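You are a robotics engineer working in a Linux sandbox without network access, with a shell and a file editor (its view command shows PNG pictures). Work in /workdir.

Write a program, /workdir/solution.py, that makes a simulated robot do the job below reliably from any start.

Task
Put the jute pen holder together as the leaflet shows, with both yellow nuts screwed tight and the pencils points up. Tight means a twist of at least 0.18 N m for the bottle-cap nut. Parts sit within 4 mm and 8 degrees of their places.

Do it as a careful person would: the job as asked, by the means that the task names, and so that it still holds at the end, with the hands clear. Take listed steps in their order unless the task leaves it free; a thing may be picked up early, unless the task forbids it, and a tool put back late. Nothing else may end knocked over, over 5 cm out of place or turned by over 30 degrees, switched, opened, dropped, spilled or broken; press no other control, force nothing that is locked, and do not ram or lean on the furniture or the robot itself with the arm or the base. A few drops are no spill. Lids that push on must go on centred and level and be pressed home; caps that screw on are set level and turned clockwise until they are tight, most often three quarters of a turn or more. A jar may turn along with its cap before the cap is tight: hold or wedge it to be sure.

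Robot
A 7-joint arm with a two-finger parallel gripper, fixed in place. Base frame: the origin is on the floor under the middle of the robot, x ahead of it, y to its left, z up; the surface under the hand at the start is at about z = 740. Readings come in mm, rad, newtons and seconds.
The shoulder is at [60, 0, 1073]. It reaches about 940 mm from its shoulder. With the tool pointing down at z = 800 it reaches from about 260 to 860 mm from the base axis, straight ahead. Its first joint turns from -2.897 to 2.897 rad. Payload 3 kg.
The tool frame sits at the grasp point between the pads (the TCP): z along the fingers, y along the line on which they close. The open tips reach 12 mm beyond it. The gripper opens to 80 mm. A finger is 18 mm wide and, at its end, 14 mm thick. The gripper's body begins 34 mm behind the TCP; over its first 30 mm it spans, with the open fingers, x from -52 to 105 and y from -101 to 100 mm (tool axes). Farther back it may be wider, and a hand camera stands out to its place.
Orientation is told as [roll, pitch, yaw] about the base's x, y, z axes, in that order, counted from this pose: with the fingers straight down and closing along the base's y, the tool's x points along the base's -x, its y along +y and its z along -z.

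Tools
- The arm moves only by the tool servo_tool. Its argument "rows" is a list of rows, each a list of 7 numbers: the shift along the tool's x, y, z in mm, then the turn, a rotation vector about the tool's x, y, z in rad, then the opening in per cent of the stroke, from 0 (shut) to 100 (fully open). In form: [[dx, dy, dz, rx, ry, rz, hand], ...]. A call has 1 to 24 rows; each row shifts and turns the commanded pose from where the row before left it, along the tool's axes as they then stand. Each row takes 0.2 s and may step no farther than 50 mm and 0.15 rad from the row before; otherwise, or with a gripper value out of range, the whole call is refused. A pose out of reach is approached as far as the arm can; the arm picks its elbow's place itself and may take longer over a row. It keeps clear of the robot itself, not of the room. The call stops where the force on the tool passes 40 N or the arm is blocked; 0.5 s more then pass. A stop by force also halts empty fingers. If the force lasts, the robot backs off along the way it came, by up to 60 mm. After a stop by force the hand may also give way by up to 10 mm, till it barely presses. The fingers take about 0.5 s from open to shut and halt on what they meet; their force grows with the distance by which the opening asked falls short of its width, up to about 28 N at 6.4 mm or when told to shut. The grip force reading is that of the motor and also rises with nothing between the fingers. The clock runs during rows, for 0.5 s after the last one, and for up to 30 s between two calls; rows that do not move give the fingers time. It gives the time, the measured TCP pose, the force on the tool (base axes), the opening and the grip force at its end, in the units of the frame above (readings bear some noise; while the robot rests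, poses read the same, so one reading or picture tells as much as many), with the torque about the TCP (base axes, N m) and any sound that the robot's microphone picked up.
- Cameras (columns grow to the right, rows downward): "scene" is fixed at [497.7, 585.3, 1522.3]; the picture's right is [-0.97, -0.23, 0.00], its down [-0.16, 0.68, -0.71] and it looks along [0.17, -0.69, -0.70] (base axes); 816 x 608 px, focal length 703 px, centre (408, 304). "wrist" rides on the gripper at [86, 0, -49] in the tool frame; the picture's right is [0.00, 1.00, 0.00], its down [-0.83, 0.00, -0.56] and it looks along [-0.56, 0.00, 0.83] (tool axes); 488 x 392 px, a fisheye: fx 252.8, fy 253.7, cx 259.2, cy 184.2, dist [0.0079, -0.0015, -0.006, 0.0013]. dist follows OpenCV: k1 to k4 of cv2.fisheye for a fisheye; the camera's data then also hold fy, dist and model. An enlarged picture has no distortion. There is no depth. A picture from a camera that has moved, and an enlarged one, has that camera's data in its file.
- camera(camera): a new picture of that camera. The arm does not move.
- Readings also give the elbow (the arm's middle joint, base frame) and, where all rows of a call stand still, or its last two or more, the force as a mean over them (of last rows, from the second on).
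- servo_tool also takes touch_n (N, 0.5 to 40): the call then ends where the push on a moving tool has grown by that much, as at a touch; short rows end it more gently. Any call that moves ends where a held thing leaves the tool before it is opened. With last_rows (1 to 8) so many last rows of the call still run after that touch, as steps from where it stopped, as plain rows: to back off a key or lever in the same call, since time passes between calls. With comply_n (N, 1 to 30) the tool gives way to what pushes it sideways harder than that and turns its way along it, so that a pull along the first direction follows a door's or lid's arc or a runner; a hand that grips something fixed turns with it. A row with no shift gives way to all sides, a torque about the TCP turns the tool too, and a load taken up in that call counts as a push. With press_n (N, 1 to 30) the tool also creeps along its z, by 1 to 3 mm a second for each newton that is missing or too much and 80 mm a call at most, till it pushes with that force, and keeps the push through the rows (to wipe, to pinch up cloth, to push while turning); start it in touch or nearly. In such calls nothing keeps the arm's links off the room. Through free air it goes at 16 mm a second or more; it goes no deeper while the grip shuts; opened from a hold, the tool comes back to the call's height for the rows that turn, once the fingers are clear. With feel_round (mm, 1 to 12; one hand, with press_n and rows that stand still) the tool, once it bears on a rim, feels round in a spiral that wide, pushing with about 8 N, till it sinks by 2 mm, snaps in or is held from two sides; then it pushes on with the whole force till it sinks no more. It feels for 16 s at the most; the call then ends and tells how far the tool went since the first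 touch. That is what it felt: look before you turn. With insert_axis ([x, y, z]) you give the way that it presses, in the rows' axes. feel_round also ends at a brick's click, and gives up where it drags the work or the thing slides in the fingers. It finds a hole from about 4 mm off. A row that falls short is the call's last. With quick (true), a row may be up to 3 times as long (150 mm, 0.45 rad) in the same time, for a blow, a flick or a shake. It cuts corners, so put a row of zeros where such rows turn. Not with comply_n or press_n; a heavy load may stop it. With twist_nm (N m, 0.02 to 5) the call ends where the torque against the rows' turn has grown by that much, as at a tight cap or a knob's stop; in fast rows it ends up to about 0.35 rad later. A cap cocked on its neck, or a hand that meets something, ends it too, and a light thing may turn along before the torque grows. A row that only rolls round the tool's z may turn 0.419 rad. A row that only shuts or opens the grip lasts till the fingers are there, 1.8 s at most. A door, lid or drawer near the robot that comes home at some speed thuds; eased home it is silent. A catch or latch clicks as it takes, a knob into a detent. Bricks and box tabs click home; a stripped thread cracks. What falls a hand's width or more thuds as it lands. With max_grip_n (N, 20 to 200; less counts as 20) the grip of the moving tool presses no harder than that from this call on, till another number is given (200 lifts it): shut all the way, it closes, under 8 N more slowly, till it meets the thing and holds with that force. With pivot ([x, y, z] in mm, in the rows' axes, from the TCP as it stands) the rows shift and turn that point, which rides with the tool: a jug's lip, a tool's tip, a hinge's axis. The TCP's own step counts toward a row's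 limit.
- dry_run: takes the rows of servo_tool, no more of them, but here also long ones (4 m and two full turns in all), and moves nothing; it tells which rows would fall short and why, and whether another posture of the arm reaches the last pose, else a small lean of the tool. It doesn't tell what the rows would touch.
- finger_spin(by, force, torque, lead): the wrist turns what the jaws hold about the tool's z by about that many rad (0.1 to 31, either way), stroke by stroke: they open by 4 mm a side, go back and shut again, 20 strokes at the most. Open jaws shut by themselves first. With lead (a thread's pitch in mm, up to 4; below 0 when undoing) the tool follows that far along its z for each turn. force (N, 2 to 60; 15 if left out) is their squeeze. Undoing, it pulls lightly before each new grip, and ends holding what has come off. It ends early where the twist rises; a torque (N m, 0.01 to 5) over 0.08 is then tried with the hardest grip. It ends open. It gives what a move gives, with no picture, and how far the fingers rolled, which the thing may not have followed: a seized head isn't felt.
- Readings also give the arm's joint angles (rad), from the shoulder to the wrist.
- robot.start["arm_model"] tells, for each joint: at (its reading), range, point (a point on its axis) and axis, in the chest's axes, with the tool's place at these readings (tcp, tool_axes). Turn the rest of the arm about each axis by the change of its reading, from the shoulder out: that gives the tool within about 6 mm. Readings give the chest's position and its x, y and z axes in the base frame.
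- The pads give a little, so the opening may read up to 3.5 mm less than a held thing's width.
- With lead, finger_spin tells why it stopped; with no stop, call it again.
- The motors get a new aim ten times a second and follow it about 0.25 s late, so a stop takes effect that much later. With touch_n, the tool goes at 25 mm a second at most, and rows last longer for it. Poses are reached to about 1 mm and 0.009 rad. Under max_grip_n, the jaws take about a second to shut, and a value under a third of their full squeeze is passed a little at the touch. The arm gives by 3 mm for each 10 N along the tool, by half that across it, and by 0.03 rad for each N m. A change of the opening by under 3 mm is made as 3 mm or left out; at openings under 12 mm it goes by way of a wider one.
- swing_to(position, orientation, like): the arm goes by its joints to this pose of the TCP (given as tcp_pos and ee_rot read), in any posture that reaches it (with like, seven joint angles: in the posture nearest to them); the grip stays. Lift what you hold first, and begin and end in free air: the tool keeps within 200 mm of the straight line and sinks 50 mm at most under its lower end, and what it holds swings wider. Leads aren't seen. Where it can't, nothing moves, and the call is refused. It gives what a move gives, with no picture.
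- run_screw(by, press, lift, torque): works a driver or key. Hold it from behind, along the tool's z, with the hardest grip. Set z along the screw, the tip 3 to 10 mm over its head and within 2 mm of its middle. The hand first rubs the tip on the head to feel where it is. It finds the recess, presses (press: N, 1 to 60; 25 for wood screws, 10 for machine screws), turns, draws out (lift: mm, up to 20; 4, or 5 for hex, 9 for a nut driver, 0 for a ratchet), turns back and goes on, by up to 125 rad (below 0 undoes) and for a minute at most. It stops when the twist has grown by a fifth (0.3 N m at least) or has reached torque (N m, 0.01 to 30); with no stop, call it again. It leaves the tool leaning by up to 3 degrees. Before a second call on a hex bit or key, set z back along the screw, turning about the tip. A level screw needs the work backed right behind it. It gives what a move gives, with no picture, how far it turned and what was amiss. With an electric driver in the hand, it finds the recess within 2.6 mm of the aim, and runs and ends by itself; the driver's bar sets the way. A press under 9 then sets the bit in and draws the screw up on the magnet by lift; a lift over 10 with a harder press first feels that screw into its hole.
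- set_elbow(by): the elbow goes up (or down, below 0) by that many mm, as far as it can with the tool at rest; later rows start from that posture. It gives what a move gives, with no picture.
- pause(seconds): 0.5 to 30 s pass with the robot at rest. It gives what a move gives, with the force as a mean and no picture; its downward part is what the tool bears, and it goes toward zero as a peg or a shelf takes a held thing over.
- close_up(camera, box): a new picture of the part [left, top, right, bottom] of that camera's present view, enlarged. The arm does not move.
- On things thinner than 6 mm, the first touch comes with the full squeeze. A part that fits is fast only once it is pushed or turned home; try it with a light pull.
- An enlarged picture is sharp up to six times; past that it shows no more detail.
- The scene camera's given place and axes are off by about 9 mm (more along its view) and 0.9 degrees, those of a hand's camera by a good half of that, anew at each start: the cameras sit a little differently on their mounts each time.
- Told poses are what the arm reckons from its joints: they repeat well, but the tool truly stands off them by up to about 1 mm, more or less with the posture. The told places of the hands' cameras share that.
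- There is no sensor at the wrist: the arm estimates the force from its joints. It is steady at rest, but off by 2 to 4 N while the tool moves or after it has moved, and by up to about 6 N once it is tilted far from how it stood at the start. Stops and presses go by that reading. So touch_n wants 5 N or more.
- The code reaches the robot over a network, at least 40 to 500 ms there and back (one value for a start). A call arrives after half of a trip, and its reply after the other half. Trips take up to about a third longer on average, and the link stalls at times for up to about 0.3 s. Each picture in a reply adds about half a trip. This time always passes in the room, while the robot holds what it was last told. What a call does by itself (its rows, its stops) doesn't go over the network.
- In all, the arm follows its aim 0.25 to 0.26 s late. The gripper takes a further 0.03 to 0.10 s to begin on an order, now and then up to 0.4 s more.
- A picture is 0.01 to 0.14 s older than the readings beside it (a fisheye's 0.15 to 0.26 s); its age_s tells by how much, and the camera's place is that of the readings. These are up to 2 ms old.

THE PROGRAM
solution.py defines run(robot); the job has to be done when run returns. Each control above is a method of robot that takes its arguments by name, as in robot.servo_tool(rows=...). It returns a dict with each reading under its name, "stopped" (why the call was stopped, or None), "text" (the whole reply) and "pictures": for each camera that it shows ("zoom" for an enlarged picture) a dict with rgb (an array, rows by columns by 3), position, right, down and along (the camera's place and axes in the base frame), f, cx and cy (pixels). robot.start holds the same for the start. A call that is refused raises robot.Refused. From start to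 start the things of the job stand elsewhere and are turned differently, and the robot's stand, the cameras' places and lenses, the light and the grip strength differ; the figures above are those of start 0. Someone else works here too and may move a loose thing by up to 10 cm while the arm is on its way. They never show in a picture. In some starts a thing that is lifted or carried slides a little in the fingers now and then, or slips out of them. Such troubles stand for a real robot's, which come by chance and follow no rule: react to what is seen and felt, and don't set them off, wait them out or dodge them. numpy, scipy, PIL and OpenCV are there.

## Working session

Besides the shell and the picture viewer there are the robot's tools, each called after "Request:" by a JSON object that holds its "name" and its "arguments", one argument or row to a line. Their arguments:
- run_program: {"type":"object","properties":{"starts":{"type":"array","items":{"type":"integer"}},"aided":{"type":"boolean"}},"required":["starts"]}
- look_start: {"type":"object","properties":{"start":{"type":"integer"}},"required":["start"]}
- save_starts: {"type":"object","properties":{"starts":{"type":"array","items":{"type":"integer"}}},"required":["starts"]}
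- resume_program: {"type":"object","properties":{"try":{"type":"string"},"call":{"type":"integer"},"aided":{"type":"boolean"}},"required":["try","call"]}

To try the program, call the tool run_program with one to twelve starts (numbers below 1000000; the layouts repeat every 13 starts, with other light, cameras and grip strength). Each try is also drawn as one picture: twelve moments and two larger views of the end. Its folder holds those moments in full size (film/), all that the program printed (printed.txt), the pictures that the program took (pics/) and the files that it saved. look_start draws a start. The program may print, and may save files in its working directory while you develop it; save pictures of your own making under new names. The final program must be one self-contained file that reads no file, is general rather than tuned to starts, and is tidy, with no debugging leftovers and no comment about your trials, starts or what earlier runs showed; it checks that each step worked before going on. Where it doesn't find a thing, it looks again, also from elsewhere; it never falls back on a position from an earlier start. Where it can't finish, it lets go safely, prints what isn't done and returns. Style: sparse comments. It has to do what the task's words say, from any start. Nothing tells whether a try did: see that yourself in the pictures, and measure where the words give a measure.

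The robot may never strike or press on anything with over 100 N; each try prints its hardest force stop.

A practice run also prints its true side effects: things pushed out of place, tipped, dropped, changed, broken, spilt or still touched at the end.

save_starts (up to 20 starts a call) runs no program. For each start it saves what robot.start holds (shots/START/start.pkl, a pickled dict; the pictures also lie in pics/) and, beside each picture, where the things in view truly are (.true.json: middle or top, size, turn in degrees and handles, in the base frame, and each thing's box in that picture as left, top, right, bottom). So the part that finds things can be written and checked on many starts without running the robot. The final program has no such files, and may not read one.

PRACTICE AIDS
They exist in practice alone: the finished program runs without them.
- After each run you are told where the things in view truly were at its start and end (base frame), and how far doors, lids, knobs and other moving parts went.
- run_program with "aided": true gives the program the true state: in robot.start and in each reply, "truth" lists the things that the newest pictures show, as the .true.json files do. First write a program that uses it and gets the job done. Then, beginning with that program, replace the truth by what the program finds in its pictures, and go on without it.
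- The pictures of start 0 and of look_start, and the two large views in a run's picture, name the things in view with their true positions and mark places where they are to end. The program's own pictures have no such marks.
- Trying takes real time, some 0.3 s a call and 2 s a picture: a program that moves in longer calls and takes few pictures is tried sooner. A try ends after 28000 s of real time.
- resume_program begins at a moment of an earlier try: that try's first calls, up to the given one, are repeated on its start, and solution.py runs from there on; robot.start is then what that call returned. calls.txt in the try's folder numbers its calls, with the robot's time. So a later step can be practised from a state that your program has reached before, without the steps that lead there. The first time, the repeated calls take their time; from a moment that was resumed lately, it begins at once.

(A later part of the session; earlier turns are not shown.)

View /workdir/runs/063_start439/film.png

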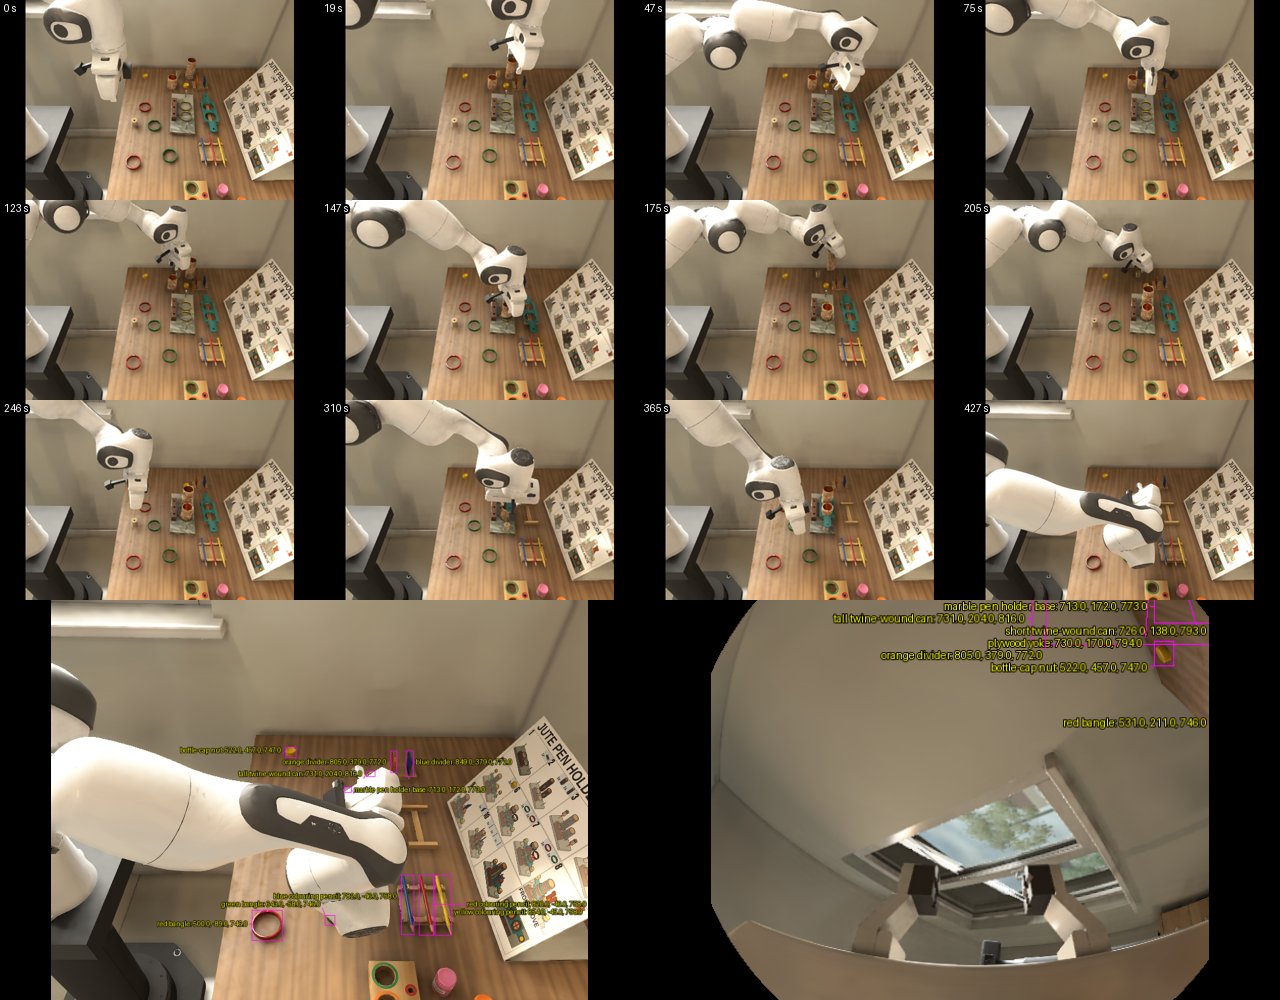

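```bash
cd /workdir && cat src/k_job.py
```

```text
# ---------------------------------------------------------------- the leaflet's steps

class Step:
    """A part, its seat on the base, and the heights at which it must pass something on its way down."""

    def __init__(self, kind, seat, gates=(), play=1.3, host=None, drop=0, verb="fit", cost=0, chamfer=0.8):
        self.kind, self.seat, self.gates, self.chamfer = kind, seat, gates, chamfer
        self.play, self.host, self.drop, self.verb, self.cost = play, host, drop, verb, cost
        self.attempts = self.detours = self.fumbles = self.turned = 0

    def __str__(self):
        return f"{self.verb} the {self.kind}"


def leaflet():
    tall, short = SLAB + TALL, SLAB + SHORT
    yoke, cross = SLAB + REEL, short + EARS - DIVIDER
    cans = {"tall can": (-CAN_X, tall), "short can": (CAN_X, short)}
    steps = [Step(kind, flat(cans[kind][0], ROW, SLAB), [(COLLAR_TOP, "base")]) for kind in ("short can", "tall can")]
    steps += [Step("reel", flat(s * STUD_X, ROW, SLAB), [(STUD_TOP, "base")], 1.0) for s in SIDES]
    steps += [Step("yoke", flat(0, ROW, yoke), [(tall, "tall can"), (short, "short can"), (STUD_TOP, "base")], 1.1)]
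    for s in SIDES[::-1]:
        steps += [Step("nut", flat(s * STUD_X, ROW, yoke + YOKE + THREAD), [(STUD_TOP, "base")], 1.1, chamfer=2.4),
                  Step("nut", flat(s * STUD_X, ROW, yoke + YOKE), verb="tighten")]
    for paint, host, layer in (("red", "tall can", 0), ("green", "short can", 0),
                               ("green", "tall can", 1), ("red", "short can", 1)):
        (u, top), height = cans[host], yoke + YOKE + layer * BANGLE
        steps.append(Step(paint + " bangle", flat(u, ROW, height), [(top, host)], 1.3, host, top - height - 14))
    slot = [(cross + DIVIDER, "orange divider"), (cross + DIVIDER / 2, "orange divider")]
    orange = Step("orange divider", flat(CAN_X, ROW, cross), [(short, "short can")], 1.3, "short can", 10)
    blue = Step("blue divider", flat(CAN_X, ROW, cross, np.pi / 2), slot, 0.8, "short can", 10)
    for step, checked in ((orange, [orange]), (blue, [orange, blue, orange])):
        steps += [step, *(Step(other.kind, other.seat, verb="straighten") for other in checked)]
    return steps + [Step(paint + " pencil", flat(i * HOLE_X, HOLE_Y, SLAB + 2), [(BLOCK_TOP, "base")], chamfer=2.4)
                    for i, paint in ((-1, "red"), (0, "yellow"), (1, "blue"))]


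THREAD, PITCH = 3.0, 1.0
TIGHT, JAMMED, SHORT_STROKE = 0.23, 1.3, 0.55
SQUEEZE = 14
# sideways tries for a part that meets something, in units of the play: towards the camera and across
NUDGES = np.array([(0, 0), (0, 0), (1, 0), (-1, 0), (2, 0), (-2, 0), (0, 1), (0, -1), (3.5, 0), (-3.5, 0)])


class Job:
    def __init__(self, robot):
        self.arm = Arm(robot)
        self.eyes = Eyes(self.arm)
        self.world = World(740.0)
        self.mover = Mover(self.arm, self.eyes, self.world)
        self.scout = Scout(self.arm, self.eyes, self.mover, self.world)
        self.left, self.skipped, self.fitted_by = leaflet(), [], {}
        self.surveyed = False
        self.grasp = None   # how the held part was taken
        self.chances = 0    # tries left with this grip
        self.astray = None  # a part whose place is in doubt
        self.shaken = []    # fitted parts that a mishap may have upset

    def targets(self, thing, steps):
        return [Target(self.arm.kin, self.world, thing, step) for step in steps]

    def stopovers(self, thing, *attitudes):
        """Where a part can be left to get a better grip on it: upright if possible, else lying, else as given."""
        world, kind = self.world, thing.kind
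        spot, sky, to_base = world.free_spot(thing, self.arm.kin.shoulder), world.skyline(thing), world.base.pose.inv()
        found = [Step(kind, to_base * self.scout.frame.up(16))] if kind == "yoke" else []
        steady = [rest.R for rest, _ in rests(kind)[:1 if kind.endswith(("yoke", "pencil")) else 2]]
        for rank, attitude in enumerate(steady + list(attitudes)):
            alike, cost = len(grasps(kind)[1]) > 2 and attitude[2, 2] > 0.999, 12 * rank + 8 * (kind == "yoke")
            for yaw in ROUND[::36 if alike else 5]:
                turn = rot(EZ * yaw) @ attitude
                points = part(kind, Pose(R=turn)).points()
                place = spot - (*points[:, :2].mean(0), points[:, 2].min() - 0.5)
                if kind != "yoke" or sky.headroom(points + place) > 0:
                    found.append(Step(kind, to_base * Pose(place, turn), drop=12, cost=cost))
        return found

    # ------------------------------------------------------------ taking

    def plan(self, thing, *steps, rough=False):
        return plan_move(self.arm.kin, self.world, thing, self.targets(thing, steps), rough)

    def plan_aside(self, thing, rough=False):
        return self.plan(thing, *self.stopovers(thing), rough=rough)

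    def blockers(self, thing):
        """The loose parts that keep the hand from a part, the likeliest first."""
        world = self.world
        loose, world.loose = world.loose, [thing]
        plan = self.plan(thing) or self.plan(thing, rough=True)
        stance = plan[1] if plan else plan_drag(self.arm.kin, world, thing)
        world.loose = loose
        if not stance:
            return []
        poses = [stance.pose] if stance.exit is None else [stance.pose, stance.pose.moved(stance.exit)]
        room = {other: min(clearance(HAND + fingers(stance.opening), pose, other.points()) for pose in poses)
                for other in loose if other is not thing}
        return sorted((other for other in room if room[other] < 5), key=room.get)

    def choose(self, things, step):
        """A part with a grasp and a stance to take it in, and whether it can go straight to its seat; or None."""
        side = self.world.base.pose.R[:, 0] * step.seat.p[0]
        things = sorted(things, key=lambda thing: -thing.pose.p @ side)
        awkward = []
        for thing in things:
            plan = self.plan(thing, step)
            if plan and (sum(p.cost for p in plan) < 11 or step.detours or step.kind.endswith(("yoke", "pencil"))):
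                return thing, *plan, True
            awkward += [(thing, *plan, True)] if plan else []
        for thing in things:
            plan = self.plan_aside(thing)
            if not plan and not awkward and step.fumbles < 3:
                step.fumbles += 1
                plan = (step.detours and self.plan_aside(thing, rough=True)) or self.plan(thing, rough=True)
            if plan:
                return thing, *plan, False
        if awkward:
            return awkward[0]
        for other in self.blockers(things[0]):
            plan = self.plan_aside(other)
            if plan:
                return other, *plan, False
        return None

    def doubt(self, thing):
        self.world.loose.remove(thing)
        self.astray = thing

    def hover(self, thing, stance, sure):
        """Goes over a part and looks at it. Gives the pose to grip it in, or None if it is not there."""
        tips = stance.pose([(x, y * stance.opening / 2, 12) for x in (-9, 9) for y in SIDES])[:, 2].min()
        for gap in (32, 26, 20, 14):
            above = stance.pose.moved(way_out(stance.pose) * (thing.points()[:, 2].max() + gap - tips))
            if self.arm.kin.solve(above, stance.joints) is not None:
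                break
        self.mover.travel(above, stance.joints, stance.opening)
        seen = self.scout.revisit(thing, sure)
        if not seen:
            return None
        before, thing.pose = thing.pose, seen.pose
        return thing.pose * before.inv() * stance.pose

    def descend(self, pose):
        arm, out = self.arm, way_out(pose)
        self.mover.go(pose.moved(out * ((arm.pose.p - pose.p) @ out - 18)), step=9, rest=1)
        arm.move(*(pose.moved(out * gap) for gap in (4.5, 3, 1.5, 0)), step=4, free=False, touch_n=8)
        if np.linalg.norm(arm.pose.p - pose.p) > 3.5:
            self.world.mishaps.append(pose)
            raise Setback("the hand met something on its way down")

    def close_on(self, width, **limit):
        arm, opening = self.arm, self.arm.opening
        arm.grip(width - SQUEEZE, **limit)
        if not arm.holds() or arm.width > width + 4:
            arm.grip(opening)
            raise Setback("the grip missed")

    def withdraw(self, height):
        start = self.arm.pose
        self.mover.go(start.moved(way_out(start) * 20), step=7, rest=0, free=False)
        self.mover.go(start.moved(way_out(start) * height), step=15)

    def take(self, thing, grasp, pose, deeper, shift):
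        arm, height = self.arm, (self.arm.pose.p - pose.p) @ way_out(pose)
        self.descend(pose.moved(-way_out(pose) * deeper))
        off = pose.inv()(arm.pose.p) * (1, 0, 1)
        self.close_on(grasp.width)
        self.world.loose.remove(thing)
        self.grasp, self.mover.held = grasp, thing.at(Pose(-off) * grasp.pose.inv())
        if np.any(shift):
            self.mover.go(arm.pose.up(1), pose.moved(shift + EZ), step=5)
        self.withdraw(height)

    def dislodge(self, thing):
        """Draws a part that cannot be gripped into the open, provided that it has just been measured."""
        arm = self.arm
        stance = thing is self.scout.confirmed and plan_drag(arm.kin, self.world, thing)
        if not stance:
            self.doubt(thing)
            raise Setback(f"the {thing.kind} cannot be gripped where it is")
        self.mover.travel(stance.pose.up(50), stance.joints)
        self.doubt(thing)
        arm.grip(0)
        arm.feel(stance.pose.up(-5), 2.5, 6)
        arm.move(arm.pose.up(-2), arm.pose.up(-2).moved(stance.exit), step=4, touch_n=16)
        self.withdraw(50)

    def fetch(self, step):
        things = [thing for thing in self.world.loose if thing.kind == step.kind]
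        if not things:
            return self.scout.search(step.kind, self.scout.frame((0, -150, 0)))
        choice = self.choose(things, step)
        if not choice:
            step.fumbles *= things[-1] is not self.scout.confirmed
            return self.dislodge(things[-1])
        thing, grasp, stance, direct = choice
        pose = self.hover(thing, stance, self.scout.sure)
        if pose is None:
            self.doubt(thing)
        elif np.linalg.norm(pose.p - stance.pose.p) < 4 and angle_between(pose, stance.pose) < 0.06:
            self.chances = 3 if direct else 0
            self.take(thing, grasp, pose, 3 * (step.fumbles > 1), stance.exit)
            step.fumbles = 0

    # ------------------------------------------------------------ fitting

    def in_hand(self):
        return self.mover.held.at(self.arm.pose * self.mover.held.pose)

    def look_in_hand(self, view, others):
        """Measures how the part sits between the fingers; it may have slid."""
        held, across, up = self.mover.held, view.tool.R[:, 1], way_out(view.tool)
        thing = held.at(view.tool * held.pose)
        pads = Pose(view.tool(EZ * PAD), np.column_stack([np.cross(across, up), across, up]))
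        if held.kind.endswith("can"):
            thing.solids = [solid.squashed(min(1, (view.width + 0.3) / 50)) for solid in held.solids]
        if held.kind == "yoke":
            seen, share = match(thing, [view], pads, (2, 0.4, 2, 0.015, 0.05, 0.015), others,
                                grid(6, i0=(9, 1), i2=(9, 1), i4=(0.18, 0.02)), step=1.0)
        else:
            # One camera tells little of depth, so a part is taken to have sunk straight down unless more shows.
            seen, share = match(thing, [view], pads, (0.05, 0.4, 3, 0.01, 0.002, 0.01), others,
                                grid(6, i2=(12, 0.5)), (1.5, 1.0, 0.8), 1.0)

        def after_slide(sunk, turn):
            guess = thing.at(pads * Pose(-EZ * sunk, rot(EY * turn)) * pads.inv() * thing.pose)
            return match(guess, [view], pads, (5, 0.6, 5, 0.03, 0.1, 0.03), others,
                         grid(6, i0=(14, 1.4), i2=(14, 1.4), i4=(0.18, 0.02)), step=1.0)

        for least, slides in ((0.4, [(0, 0), (20, 0)]), (0.3, [(0, turn) for turn in (0.35, -0.35, 0.7, -0.7)])):
            if share < least:
                other, better = max(itertools.starmap(after_slide, slides), key=lambda pair: pair[1])
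                if better > share + 0.2:
                    seen, share = other, better
        if share > 0.2:
            held.pose = view.tool.inv() * seen.pose
        elif self.chances >= 0:
            raise Setback(f"the {held.kind} does not sit in the hand as it should")

    def look_at_load(self, focus, margin):
        """A close-up of the held part and of these points."""
        points = self.in_hand().points()
        points = points[points[:, 2] < max(self.arm.pose.p[2] + 12, points[:, 2].min() + 10)][::20]
        view = self.eyes.zoom(np.vstack([points, focus]), margin)
        self.look_in_hand(view, self.world.around(np.reshape(focus, (-1, 3)).mean(0)))
        return view

    def sight(self, step, gate):
        """Looks at the part and at what it has to pass; gives the latter's offset from its place."""
        world, (height, name) = self.world, gate
        mate, focus = world.mounted(name), world.base.pose((*step.seat.p[:2], height))
        view = self.look_at_load(focus, 22)
        turn = 0.03 if name.endswith("divider") else 0.002
        seen, share = match(mate, [view], Pose(focus), (1.0, 1.0, 0.6, turn / 2, turn / 2, turn),
                            [self.in_hand(), *world.around(focus, mate)],
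                            grid(6, i0=(3.5, 0.5), i1=(3.5, 0.5)), (1.5, 1.0, 0.8), 1.0)
        return ((seen.pose * mate.pose.inv())(focus) - focus) * (1, 1, 0) * (share > 0.25)

    def tool_at(self, step, stance, height, offset=(0, 0, 0)):
        """The tool's pose that holds the part over its seat with its foot at that height above the table."""
        seat = (self.world.base.pose * step.seat).up(height - step.seat.p[2]).moved(offset)
        return seat * Pose(R=rot(EZ * stance.spin)) * self.mover.held.pose.inv()

    def foot(self):
        return self.in_hand().pose.p[2] - self.world.table

    def check_hold(self, step, stance):
        """The stance was chosen for a certain hold; it may leave no room once the part has slid."""
        moved = self.mover.held.pose * self.grasp.pose
        shift, turn = np.linalg.norm(moved.p), np.linalg.norm(rotvec(moved.R))
        now = Stance(self.tool_at(step, stance, step.seat.p[2] + stance.lift + 2), stance.spin, 0)
        changed = shift > 3 or turn > 0.04
        if turn > 0.16 or (changed and not self.targets(self.in_hand(), [step])[0].admits(now, self.grasp.width)):
            self.chances *= step.kind != "yoke" or turn < 0.16
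            raise Setback(f"the {step.kind} has slid in the fingers")

    def note_touch(self, height, chamfer):
        """A part that has met a gate has its foot at that height, which tells how far it is from the camera."""
        pose, error = self.in_hand().pose, height - self.foot()
< truncated lines 282-283 >
...    if -9 < error < -0.8 or chamfer < error < 9:
            self.mover.held.pose = self.arm.pose.inv() * pose.moved(ray * error / min(ray[2], -0.5))

    def nudges(self, step, reach):
        toward = unit((self.arm.pose(EYE) - self.in_hand().pose.p) * (1, 1, 0))
        return step.play * NUDGES[np.abs(NUDGES).max(1) <= reach] @ (toward, np.cross(EZ, toward))

    def pass_gate(self, step, stance, gate, depth):
        """Brings the part through a gate; gives the offset at which it went."""
        mover, height = self.mover, gate[0]
        for nudge in self.nudges(step, 4):
            offset = self.sight(step, gate) + nudge
            self.check_hold(step, stance)
            before, gaps = mover.held.pose, (6, 3) if self.foot() > height + 7 else (3,)
            if all(mover.ease(self.tool_at(step, stance, height + gap, offset)) for gap in gaps):
                mover.feel(self.tool_at(step, stance, depth, offset), 1.5, 6)
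            if self.foot() < height - 3.2:
                self.look_at_load(self.in_hand().pose.p, 15)
                if self.foot() < height - 3.2 and angle_between(before, mover.held.pose) < 0.035:
                    return offset
            elif step.kind != "yoke":
                self.note_touch(height, step.chamfer)
            mover.go(self.arm.pose.up(max(2, height + 9 - self.foot())), step=5)
        raise Setback(f"the {step.kind} does not pass the {gate[1]}")

    def lower(self, step, stance):
        """Brings the part from above into its seat, or as near to it as the hand can follow."""
        mover, offset, end = self.mover, np.zeros(3), step.seat.p[2] + stance.lift
        for gate in step.gates:
            if self.foot() > gate[0] + 20:
                mover.ease(self.tool_at(step, stance, gate[0] + (15 if gate is step.gates[0] else 8), offset))
            offset = self.pass_gate(step, stance, gate, max(gate[0] - 7, end + 1))
        if not step.gates:
            mover.ease(self.tool_at(step, stance, end + 25))
        line = self.arm.pose
        for nudge in self.nudges(step, 1):
            if nudge.any():
                mover.go(line.moved(nudge).up(self.arm.pose.p[2] + 3 - line.p[2]), step=3)
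            if self.foot() > end + 9:
                mover.feel(self.arm.pose.up(end + 4 - self.foot()), 4, 8, 0)
            if self.foot() < end + 15:
                mover.feel(self.arm.pose.up(end - (stance.lift == 0) - self.foot()), 1.5, 6)
            if self.foot() < end + (3.5 if step.gates else 6):
                return
            self.look_at_load(self.in_hand().pose.p, 15)
        askew = step.kind.endswith("divider") and step.detours < 3
        if step.gates and (askew or self.chances > 1):
            self.chances *= not askew
            raise Setback(f"the {step.kind} sticks on its way down")

    def place(self, step, stance):
        """Takes the held part to a seat and lets it go there."""
        arm, mover, world = self.arm, self.mover, self.world
        entry = step.gates[0][0] if step.gates else step.seat.p[2] + stance.lift
        mover.carry(self.tool_at(step, stance, entry + 42), stance.joints)
        view = self.look_at_load(world.base.points()[::200] if step.gates else self.in_hand().pose.p, 10)
        if step.gates and not self.scout.locate_base(view, 8, self.in_hand()):
            self.scout.find_base()
            raise Setback("the base was not where it had been")
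        self.check_hold(step, stance)
        self.lower(step, stance)
        top, mover.held = self.in_hand().points()[:, 2].max(), None
        thing = part(step.kind, world.base.pose * step.seat * Pose(R=rot(EZ * stance.spin)))
        arm.grip(max(stance.opening, 13))
        return thing, max(top + 35 - arm.pose.p[2], 45)

    def easy_attitude(self):
        """About as the part is held now, with the jaws nearly level; the yoke must not be left on its edge."""
        across, thing = self.arm.pose.R[:, 1], self.in_hand()
        slope = np.arcsin(across[2])
        wanted = np.copysign(np.clip(abs(slope), 0.3 * (thing.kind == "yoke"), 0.35), slope)
        return rot(unit(np.cross(across, EZ)) * (wanted - slope)) @ thing.pose.R

    def deliver(self, step):
        """Takes the held part to its seat or, when this grip is spent, to a stopover."""
        self.chances -= 1
        if self.chances < 0:
            self.look_at_load(self.in_hand().pose.p, 15)
        thing, self.grasp.pose = self.in_hand(), self.mover.held.pose.inv()
        stance = self.chances >= 0 and plan_put(self.targets(thing, [step]), self.grasp)
        stance = stance or plan_put(self.targets(thing, self.stopovers(thing, self.easy_attitude())), self.grasp)
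        if not stance:
            self.chances = 1
            raise Setback(f"there is no way to put the {thing.kind} down")
        thing, height = self.place(stance.step, stance)
        step.detours += 1
        if stance.step is step or np.sin(2 * thing.pose.lean) > 0.02:
            self.astray = thing
        else:
            self.world.loose.append(thing)
        self.withdraw(height)

    def inspect(self, thing, view):
        """The part as one view shows it in or just above its seat, or None."""
        centre = middle(thing)
        others = self.world.around(centre, thing)
        needed = 0.45 if thing.solids[0].paint in CLOSE_TO_WOOD else 0.27
        if thing.kind.endswith("divider"):
            thing.pose, needed = Pose(thing.pose.p, self.scout.settle(thing, [view], 14)[0].pose.R), 0.5
        seen, share = match(thing, [view], Pose(centre), (1.2, 1.2, 6, 0.04, 0.04, 0.04), others,
                            grid(6, i0=(2, 1), i1=(2, 1), i2=(8, 0.7)), step=1.0)
        return seen if share > needed else None

    def verify(self, thing, step):
        """Whether a part is in its seat, and how it was seen. If need be, looks at the base and from other sides."""
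        # Edge on, a divider does not show how high or how level it sits.
        slant, views = 135 + (self.world.base.pose.yaw - self.arm.kin.azimuth(thing.pose.p)) / DEG, []
        for turn in (slant, slant + 90, slant - 70) if thing.kind.endswith("divider") else (None, 0, 70):
            if turn is not None:
                self.scout.face(thing, turn)
                if not self.scout.locate_base(self.eyes.zoom(self.world.base.points()[::200], 10), 8, thing):
                    self.scout.find_base()
            thing.pose = self.world.base.pose * step.seat
            views.append(self.eyes.zoom(np.vstack([thing.points()[::20], middle(thing) + EZ * 20]), 15))
            seen = (len(views) > 1 and self.scout.perched(thing, views)) or self.inspect(thing, views[-1])
            off = middle(seen) - middle(thing) if seen else EZ * 99
            low = off[2] < 2.2 or step.verb != "tighten"
            if low and np.linalg.norm(off) < 4 and angle_between(seen.pose, thing.pose) < 0.12:
                return True, seen
        return False, seen

    def trace(self, step):
        """Finds out what has become of a part that is out of the hand; tells whether it is in its seat."""
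        thing, near = part(step.kind, self.world.base.pose * step.seat), middle(self.astray)
        close = self.astray.kind == step.kind and np.linalg.norm((near - middle(thing))[:2]) < 50
        seated, seen = self.verify(thing, step) if close else (False, None)
        if seated:
            self.world.fitted.append(thing)
            self.fitted_by[step.kind] = step
        elif seen:
            self.world.loose.append(seen)
        else:
            self.scout.search(self.astray.kind, near)
        self.astray = None
        return seated

    def reopen(self, thing):
        """Puts the step of a fitted part back on the list; it begins with a look at the seat."""
        self.world.fitted.remove(thing)
        self.left.insert(0, self.fitted_by[thing.kind])
        self.astray = thing
        self.scout.face(thing, 0)

    def straighten(self, step):
        """A divider lies loose on the rim. Tells whether it is square to the base, and else turns it back."""
        thing, seat = self.world.mounted(step.kind), self.world.base.pose * step.seat
        seen = self.scout.revisit(thing, 0.35)
        if not seen:
            step.detours += 1
            self.scout.face(thing, 70 * (step.detours - 1))
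            raise Setback(f"the {step.kind} is not to be seen")
        thing.pose = seen.pose
        if abs(np.sin(thing.pose.yaw - seat.yaw)) < 4 * DEG:
            return True
        plan = self.plan(thing, step)
        pose = plan and self.hover(thing, plan[1], 0.35)
        if not pose:
            raise Setback(f"the {step.kind} cannot be gripped where it is")
        self.descend(pose)
        self.close_on(plan[0].width)
        skew = np.arctan(np.tan(thing.pose.yaw - seat.yaw))
        self.mover.go(self.arm.pose.turned(-skew, thing.pose.p), turn=0.03)
        thing.pose = thing.pose.turned(-skew, thing.pose.p)
        self.arm.grip(max(plan[1].opening, 13))
        self.withdraw(50)
        return False

    # ------------------------------------------------------------ screwing

    def stroke(self, home, stance, axis, testing):
        """Grips the nut, turns it and lets go. A testing stroke begins slowly and tells whether the nut is tight."""
        arm = self.arm

        def arc(end, step, press=0):
            start = angle_between(home, arm.aim)
            angles = np.linspace(start, end, int(abs(end - start) / step) + 2)[1:]
            return [home.turned(-angle, axis).up(-press) for angle in angles]

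        if angle_between(home, arm.pose) > 0.05:
            self.mover.go(*arc(0, 0.145), turn=0.149, rest=1)
        if np.linalg.norm((arm.pose.p - home.p)[:2]) > 0.9:
            self.mover.go(home, rest=1)
        self.close_on(30, max_grip_n=30)
        tight = testing and not arm.move(*arc(0.3, 0.03), rest=0, free=False, twist_nm=TIGHT)
        # The hand springs back after a stop, so it always goes on clockwise, with the pads slipping if need be.
        self.mover.go(*arc(SHORT_STROKE if tight else stance.stroke, 0.06 if tight else 0.145, press=1),
                      turn=0.149, rest=0, free=False, twist_nm=JAMMED)
        arm.grip(stance.opening, max_grip_n=200)
        return tight

    def tighten(self, step):
        """Turns the last nut down its stud till it has stood up to the test twist twice running."""
        nut, seat = self.world.fitted[-1], self.world.base.pose * step.seat
        stance = plan_strokes(self.arm.kin, self.world, nut, seat)
        if not stance:
            raise Setback("there is no room to turn the nut")
        stance.pose = nut.pose * seat.inv() * stance.pose
        home = self.hover(nut, stance, 0.35)
        if home is None:
            self.scout.find_base()
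            if step.attempts > 1 and not step.turned:
                self.reopen(nut)
            raise Setback("the nut is not to be seen on its stud")
        self.descend(home)
        full, passed = THREAD / PITCH * 2 * np.pi, 0
        while passed < 2:
            if step.turned > 2 * full:
                step.turned = 1.5 * full
                raise Setback("the nut does not come tight")
            passed = passed + 1 if self.stroke(home, stance, nut.pose.p, step.turned > 1.02 * full) else 0
            angle = SHORT_STROKE if passed else stance.stroke
            sunk = PITCH * np.clip(full - step.turned, 0, angle) / (2 * np.pi)
            step.turned, home, nut.pose = step.turned + angle, home.up(-sunk), nut.pose.up(-sunk)
        step.turned = full
        self.withdraw(50)
        self.scout.locate_base(self.eyes.zoom(self.world.base.points()[::200], 10), 8)
        if not self.verify(nut, step)[0]:
            raise Setback("the nut is not down on the yoke")
        return True

    # ------------------------------------------------------------ the whole job

    def do(self, step):
        """One attempt at a step; tells whether it is done."""
        if not self.surveyed:
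            self.scout.survey()
            self.surveyed = True
        if step.verb == "tighten":
            return self.tighten(step)
        if step.verb == "straighten":
            return self.straighten(step)
        if not self.mover.held and not self.astray:
            if self.shaken:
                step.attempts -= 1
                self.reopen(self.shaken.pop())
                return False
            self.fetch(step)
        if self.mover.held:
            self.deliver(step)
        return bool(self.astray) and self.trace(step)

    def recover(self):
        """Gets the hand clear after a setback, and notes a part that it has lost."""
        arm, mover, fitted = self.arm, self.mover, self.world.fitted
        if all(thing.kind != "yoke" for thing in fitted):
            self.shaken = [thing for thing in fitted if thing.kind.endswith("can")]
        if mover.held and not arm.gripping:
            self.astray, mover.held = self.in_hand(), None
            arm.grip(self.grasp.width + 8)
        elif arm.gripping and not mover.held:
            arm.grip(arm.width + 8)
        points = arm.pose(mover.outline())
        rise = np.clip(25 - self.world.skyline().headroom(points), 0, 130)
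        if rise > 1:
            arm.move(arm.pose.moved(way_out(arm.pose) * rise), step=5, touch_n=12)

    def attempt(self, step):
        self.scout.sure = max(0.58 - 0.008 * step.attempts, 0.43)
        step.attempts += 1
        try:
            if self.do(step):
                self.left.remove(step)
                self.world.mishaps.clear()
        except Exception as setback:
            print(f"Trying to {step}: {setback}.")
            self.recover()

    def assemble(self):
        """Attempts each step till it is done or there is no more hope."""
        while self.left and self.scout.searches < 6:
            step = self.left[0]
            if step.attempts < (40 if step.verb == "fit" else 16):
                self.attempt(step)
            elif step.verb == "straighten":
                self.skipped.append(self.left.pop(0))
            else:
                break

    def stand_back(self):
        """Puts down whatever is still in the hand, and lifts the hand clear."""
        arm = self.arm
        try:
            if self.mover.held:
                self.chances = 0
                self.deliver(self.left[0])
        except Exception as setback:
            print(f"Trying to put a part down: {setback}.")
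        if arm.gripping:
            arm.move(arm.pose.up(self.world.table - arm.pose.p[2]), step=5, touch_n=6)
            arm.grip(arm.width + 14)
        arm.move(arm.pose.up(60), step=5, touch_n=12)


def run(robot):
    job = Job(robot)
    for stage in (job.assemble, job.stand_back):
        try:
            stage()
        except robot.Refused as refusal:
            print(f"The robot refused a move: {refusal}.")
    undone = ", ".join(map(str, job.skipped + job.left))
    print(f"Not done: {undone}." if undone else "The pen holder is assembled.")
```

```bash
cd /workdir && cat src/f_arm.py src/i_move.py
```

```text
# ---------------------------------------------------------------- arm and cameras

class Arm:
    def __init__(self, robot):
        self.robot, self.reading = robot, robot.start
        self.kin = Kinematics(robot.start)
        self.aim = self.pose
        self.opening = 80.0

    @property
    def pose(self):
        return reading_pose(self.reading)

    @property
    def joints(self):
        return np.array(self.reading["joint angles"])

    @property
    def width(self):
        return self.reading["grip_width"]

    @property
    def gripping(self):
        return self.reading["grasp_force"] > 2 and self.width > 1.2

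    def rows(self, poses, step, turn):
        rows, last = [], self.aim
        for pose in poses:
            spin = rotvec(last.R.T @ pose.R)
            n = int(np.ceil(max(np.linalg.norm(pose.p - last.p) / step, np.linalg.norm(spin) / turn, 1e-9)))
            for i in range(n):
                shift = (pose.p - last.p) / n @ last.R @ rot(spin * i / n)
                rows.append([*map(float, shift), *map(float, spin / n), self.opening / 0.8])
            last = pose
        return rows

    def send(self, rows, **guard):
        for i in range(0, len(rows), 24):
            self.reading = self.robot.servo_tool(rows=rows[i:i + 24], **guard)
            if self.reading["stopped"]:
                return False
        return True

    def still(self, count):
        return [[0, 0, 0, 0, 0, 0, self.opening / 0.8]] * count

    def holds(self):
        """A soft thing gives in the grip, so a slack grip is read a second time."""
        if not self.gripping:
            self.grip(self.opening)
        return self.gripping

    def false_alarm(self):
        return "left the tool" in (self.reading["stopped"] or "") and self.holds()

    def move(self, *poses, step=40, turn=0.14, rest=2, free=True, **guard):
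        """Straight through the poses. A free move ends in the air, where the reading shows the aim."""
        for _ in range(4):
            done = self.send(self.rows(poses, step, turn) + self.still(rest), **guard)
            self.aim = self.pose if free or not done else poses[-1]
            if not self.false_alarm():
                break
            poses = poses[np.argmin([np.linalg.norm(pose.p - self.aim.p) for pose in poses]):]
        return done

    def feel(self, pose, step, push, rest=1):
        """Towards a pose till the push has grown by so much."""
        return self.move(pose, step=step, rest=rest, free=False, touch_n=push)

    def grip(self, opening, **limit):
        self.opening = float(np.clip(opening, 0, 80))
        for _ in range(3):
            if self.send(self.still(2), **limit):
                break
            self.aim = self.pose

    def swing(self, pose, joints):
        angles = Rotation.from_matrix(pose.R @ DOWN).as_euler("xyz")
        for _ in range(4):
            try:
                self.reading = self.robot.swing_to(position=pose.p.tolist(), orientation=angles.tolist(),
                                                   like=[float(q) for q in joints])
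            except self.robot.Refused:
                return False
            self.aim = self.pose
            if not self.false_alarm():
                break
        self.send(self.still(1))
        self.aim = self.pose
        return True


class Eyes:
    """Takes pictures and corrects them for the wrist camera's mounting and colour cast."""

    def __init__(self, arm):
        self.arm, self.robot = arm, arm.robot
        self.lens = View(self.robot.start["pictures"]["wrist"])
        self.mount, self.pictures = arm.pose.inv() * self.lens.told, 1
        self.correction = np.zeros(6)
        self.gains = 1 / LAMPLIGHT

    def camera(self, tool):
        return (tool * self.mount).nudged(self.correction)

    def correct(self, view):
        view.camera = view.told.nudged(self.correction)
        if view.dist is not None:
            view.clear = view.uncovered([view.hand])
        return view

    def wrist(self, picture):
        view = View(picture)
        view.rgb *= self.gains
        self.pictures += 1
        off = (self.arm.pose * self.mount).inv() * view.told
        self.mount = self.mount.nudged(np.r_[off.p, rotvec(off.R)] / self.pictures)
        view.tool, view.width = view.told * self.mount.inv(), self.arm.width
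        view.hand = Thing("hand", PALM + fingers(view.width), view.tool)
        return self.correct(view)

    def wide(self):
        return self.wrist(self.robot.camera(camera="wrist")["pictures"]["wrist"])

    def zoom(self, points, margin):
        """A close-up of these points and of margin (mm) round them."""
        camera = self.camera(self.arm.pose)
        around = np.vstack([camera.R.T[:2], -camera.R.T[:2]]) * margin
        uv = self.lens.project((np.reshape(points, (-1, 1, 3)) + around).reshape(-1, 3), camera)
        size = self.lens.rgb.shape[1::-1]
        low, high = np.clip(uv.min(0), 0, size), np.clip(uv.max(0), 0, size)
        if (high - low).min() < 12:
            return self.wide()
        reply = self.robot.close_up(camera="wrist", box=[float(v) for v in (*low, *high)])
        return self.wrist(reply["pictures"]["zoom"])

    def looking_at(self, point, axes, distance):
        """The tool's pose that shows the point from that far, clear of the fingers."""
        camera = self.camera(Pose(R=axes))
        return Pose(point - distance * camera.R @ rot(EX * 8 * DEG) @ EZ - camera.p, axes)


# ---------------------------------------------------------------- getting about

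class Mover:
    """Takes the hand, and what it holds, from place to place without touching anything."""

    def __init__(self, arm, eyes, world):
        self.arm, self.kin, self.eyes, self.world = arm, arm.kin, eyes, world
        self.held = None

    def outline(self):
        """Points on the hand and its load, in the tool's frame."""
        points = [HAND_POINTS, *(solid.edges(EZ, 25)[0] for solid in fingers(self.arm.width))]
        return np.vstack(points + ([self.held.points()[::7]] if self.held else []))

    def check_grip(self):
        if self.held and not self.arm.holds():
            raise Setback(f"the {self.held.kind} slipped out")

    def feel(self, *args):
        done = self.arm.feel(*args)
        self.check_grip()
        return done

    def ease(self, pose):
        """To a pose close to other things; tells whether nothing was met."""
        done = self.arm.move(pose, step=5, touch_n=12)
        self.check_grip()
        return done

    def go(self, *poses, **options):
        arm = self.arm
        unhindered = arm.move(*poses, **options) or "blocked" in (arm.reading["stopped"] or "")
        self.check_grip()
        if not unhindered or np.linalg.norm(arm.pose.p - poses[-1].p) > 6 or angle_between(arm.pose, poses[-1]) > 0.2:
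            self.world.mishaps.append(poses[-1])
            raise Setback("the way was blocked")

    def raised(self, pose, joints, level, points):
        """The pose lifted till its lowest point is at that level, and moved in or out if the reach asks for it."""
        high = pose.up(max(0, self.world.table + level - pose(points)[:, 2].min()))
        outward = (high.p - self.kin.shoulder) * (1, 1, 0)
        for _ in range(40):
            if high.p[2] > pose.p[2] and self.kin.slack(high) < 3:
                high = high.moved(unit(outward) * 4 * np.sign(550 - np.linalg.norm(outward)))
        return high, self.kin.solve(high, joints)

    def inward(self, pose, joints, distance):
        """The pose drawn towards the middle of the bench."""
        pose = pose.moved(unit((self.world.middle - pose.p) * (1, 1, 0)) * distance)
        return pose, None if joints is None else self.kin.solve(pose, joints)

    def margin(self, a, b, sky, points):
        """By how much a swing between two postures has more room than it needs. Near its ends it needs little."""
        share = np.linspace(0, 1, int(np.abs(b - a).max() / 0.05) + 2)
        rooms = np.array([min(sky.room(self.kin.forward(q)[0](points)), self.world.arm_room(self.kin.limbs(q)))
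                          for q in a + np.outer(share, b - a)])
        return (rooms - np.minimum(12, np.minimum(rooms[0] + 50 * share, rooms[-1] + 50 * share[::-1]) - 1)).min()

    def route(self, goal, joints, sky, points):
        """Ways out from the hand's place and from the goal, between whose ends the arm can swing."""
        tops = [thing.points()[:, 2].max() - self.world.table for thing in self.world.loose]
        best, most = None, -12
        for detours in ((0, 0), (0, 110), (110, 0), (110, 110), (220, 220)):
            for level in range(int(max([50] + tops)) + 20, 340, 20):
                ends = [self.raised(*end, level, points) for end in ((self.arm.pose, self.arm.joints), (goal, joints))]
                (first, a), (last, b) = (self.inward(*end, detour) for end, detour in zip(ends, detours))
                if a is None or b is None:
                    continue
                headroom = min(sky.headroom(pose.moved((end.p - pose.p) * share)(points))
                               for pose, (end, _) in zip((first, last), ends) for share in np.linspace(0, 1, 8))
                margin = min(headroom - 12, self.margin(a, b, sky, points)) if headroom > 0 else -99
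                if margin > most + 1 or margin > 0:
                    best, most = ([ends[0][0], first], b, ends[1][0]), margin
                if margin > 0:
                    return best
        if not best:
            raise Setback("no free way was found")
        return best

    def swing(self, joints):
        """By the joints; a swing that bows out far goes in halves, so that its path is known."""
        arm = self.arm
        path = [self.kin.forward(q)[0] for q in np.linspace(arm.joints, joints, 13)]
        bow = np.array([pose.p for pose in path]) - np.linspace(path[0].p, path[-1].p, 13)
        if bow[:, 2].min() < -35 or np.linalg.norm(bow, axis=1).max() > 130:
            self.swing((arm.joints + joints) / 2)
            path = path[6:]
        if not arm.swing(path[-1], joints):
            self.go(*path[1:])
        self.check_grip()
        if np.linalg.norm(arm.pose.p - path[-1].p) > 15:
            raise Setback("the way was blocked")

    def travel(self, goal, joints=None, opening=None):
        arm = self.arm
        joints = self.kin.posture(goal) if joints is None else self.kin.solve(goal, joints)
        self.world.mishaps.append(goal)
        if joints is None:
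            raise Setback("a place is out of reach")
        sky, points, start = self.world.skyline(), self.outline(), arm.pose
        turn = rotvec(start.R.T @ goal.R)
        line = [Pose(start.p + (goal.p - start.p) * t, start.R @ rot(turn * t)) for t in np.linspace(0, 1, 12)]
        rooms = [sky.room(pose(points)) for pose in line]
        slight = np.linalg.norm((goal.p - start.p)[:2]) < 8 and np.linalg.norm(turn) < 0.05
        if np.abs(joints - arm.joints).max() > 0.5 or (min(rooms) < 12 and not slight):
            for _ in range(3):
                way_up, posture, over_goal = self.route(goal, joints, sky, points)
                expected = self.kin.solve(way_up[-1], arm.joints)
                if np.linalg.norm(way_up[-1].p - arm.pose.p) > 3:
                    self.go(*way_up, step=30, rest=0)
                if expected is None or np.abs(expected - arm.joints).max() < 0.12:
                    break
            self.swing(posture)
            if np.linalg.norm(over_goal.p - arm.pose.p) > 20:
                self.go(over_goal, step=30, rest=0)
        arm.opening = arm.opening if self.held else opening or arm.opening
        self.go(goal, step=25)
        self.world.mishaps.remove(goal)

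    def carry(self, goal, joints):
        """Takes a load round the front of the base rather than across the open cans."""
        world, start = self.world, self.arm.joints
        ends = world.base.pose.inv()([self.arm.pose.p, goal.p])
        across = (np.abs(np.linspace(*ends, 50)[:, :2]) < 85).all(1)
        for (u, v, _), share in zip(ends, (0.3, 0.8)):
            if v > -110 and across.any() and not across[[0, -1]].any():
                posture = start + (joints - start) * share
                corner = Pose(world.base.pose((np.sign(u) * 150, -110, ends[1, 2])), self.kin.forward(posture)[0].R)
                corner = corner.up(max(0, 20 - world.skyline().headroom(corner(self.outline()))))
                if self.kin.solve(corner, posture) is not None and not world.ill_luck(corner):
                    self.travel(corner, posture)
        self.travel(goal, joints)

    def vantage(self, points, distance, turn=0, tilt=-10, *without):
        """Goes where the camera sees the points well, as nearly as may be from the given side."""
        points = np.reshape(points, (-1, 3))
        centre, sky, outline = points.mean(0), self.world.skyline(), self.outline()
        options = []
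        for t, lean, far in itertools.product((0, 35, -35, 70, -70, 115, -115, 160), (-20, 0, 18), (0, 60, 130)):
            axes = tool_axes(self.kin.azimuth(centre) + t * DEG, lean * DEG)
            pose = self.eyes.looking_at(centre, axes, distance + far)
            if self.kin.slack(pose) > 10 and sky.room(pose(outline)) > 25:
                hidden = self.world.hidden(pose(EYE), points[::len(points) // 30 + 1], *without)
                cost = abs(wrap((t - turn) * DEG)) + abs(lean - tilt) / 40 + far / 80
                options.append((cost + 4 * hidden + 7 * self.world.ill_luck(pose), pose))
        for _, pose in sorted(options, key=lambda option: option[0]):
            joints = self.kin.posture(pose)
            if joints is not None and self.world.arm_room(self.kin.limbs(joints)) > 15:
                return self.travel(pose, joints)
        raise Setback("a place cannot be looked at")
```

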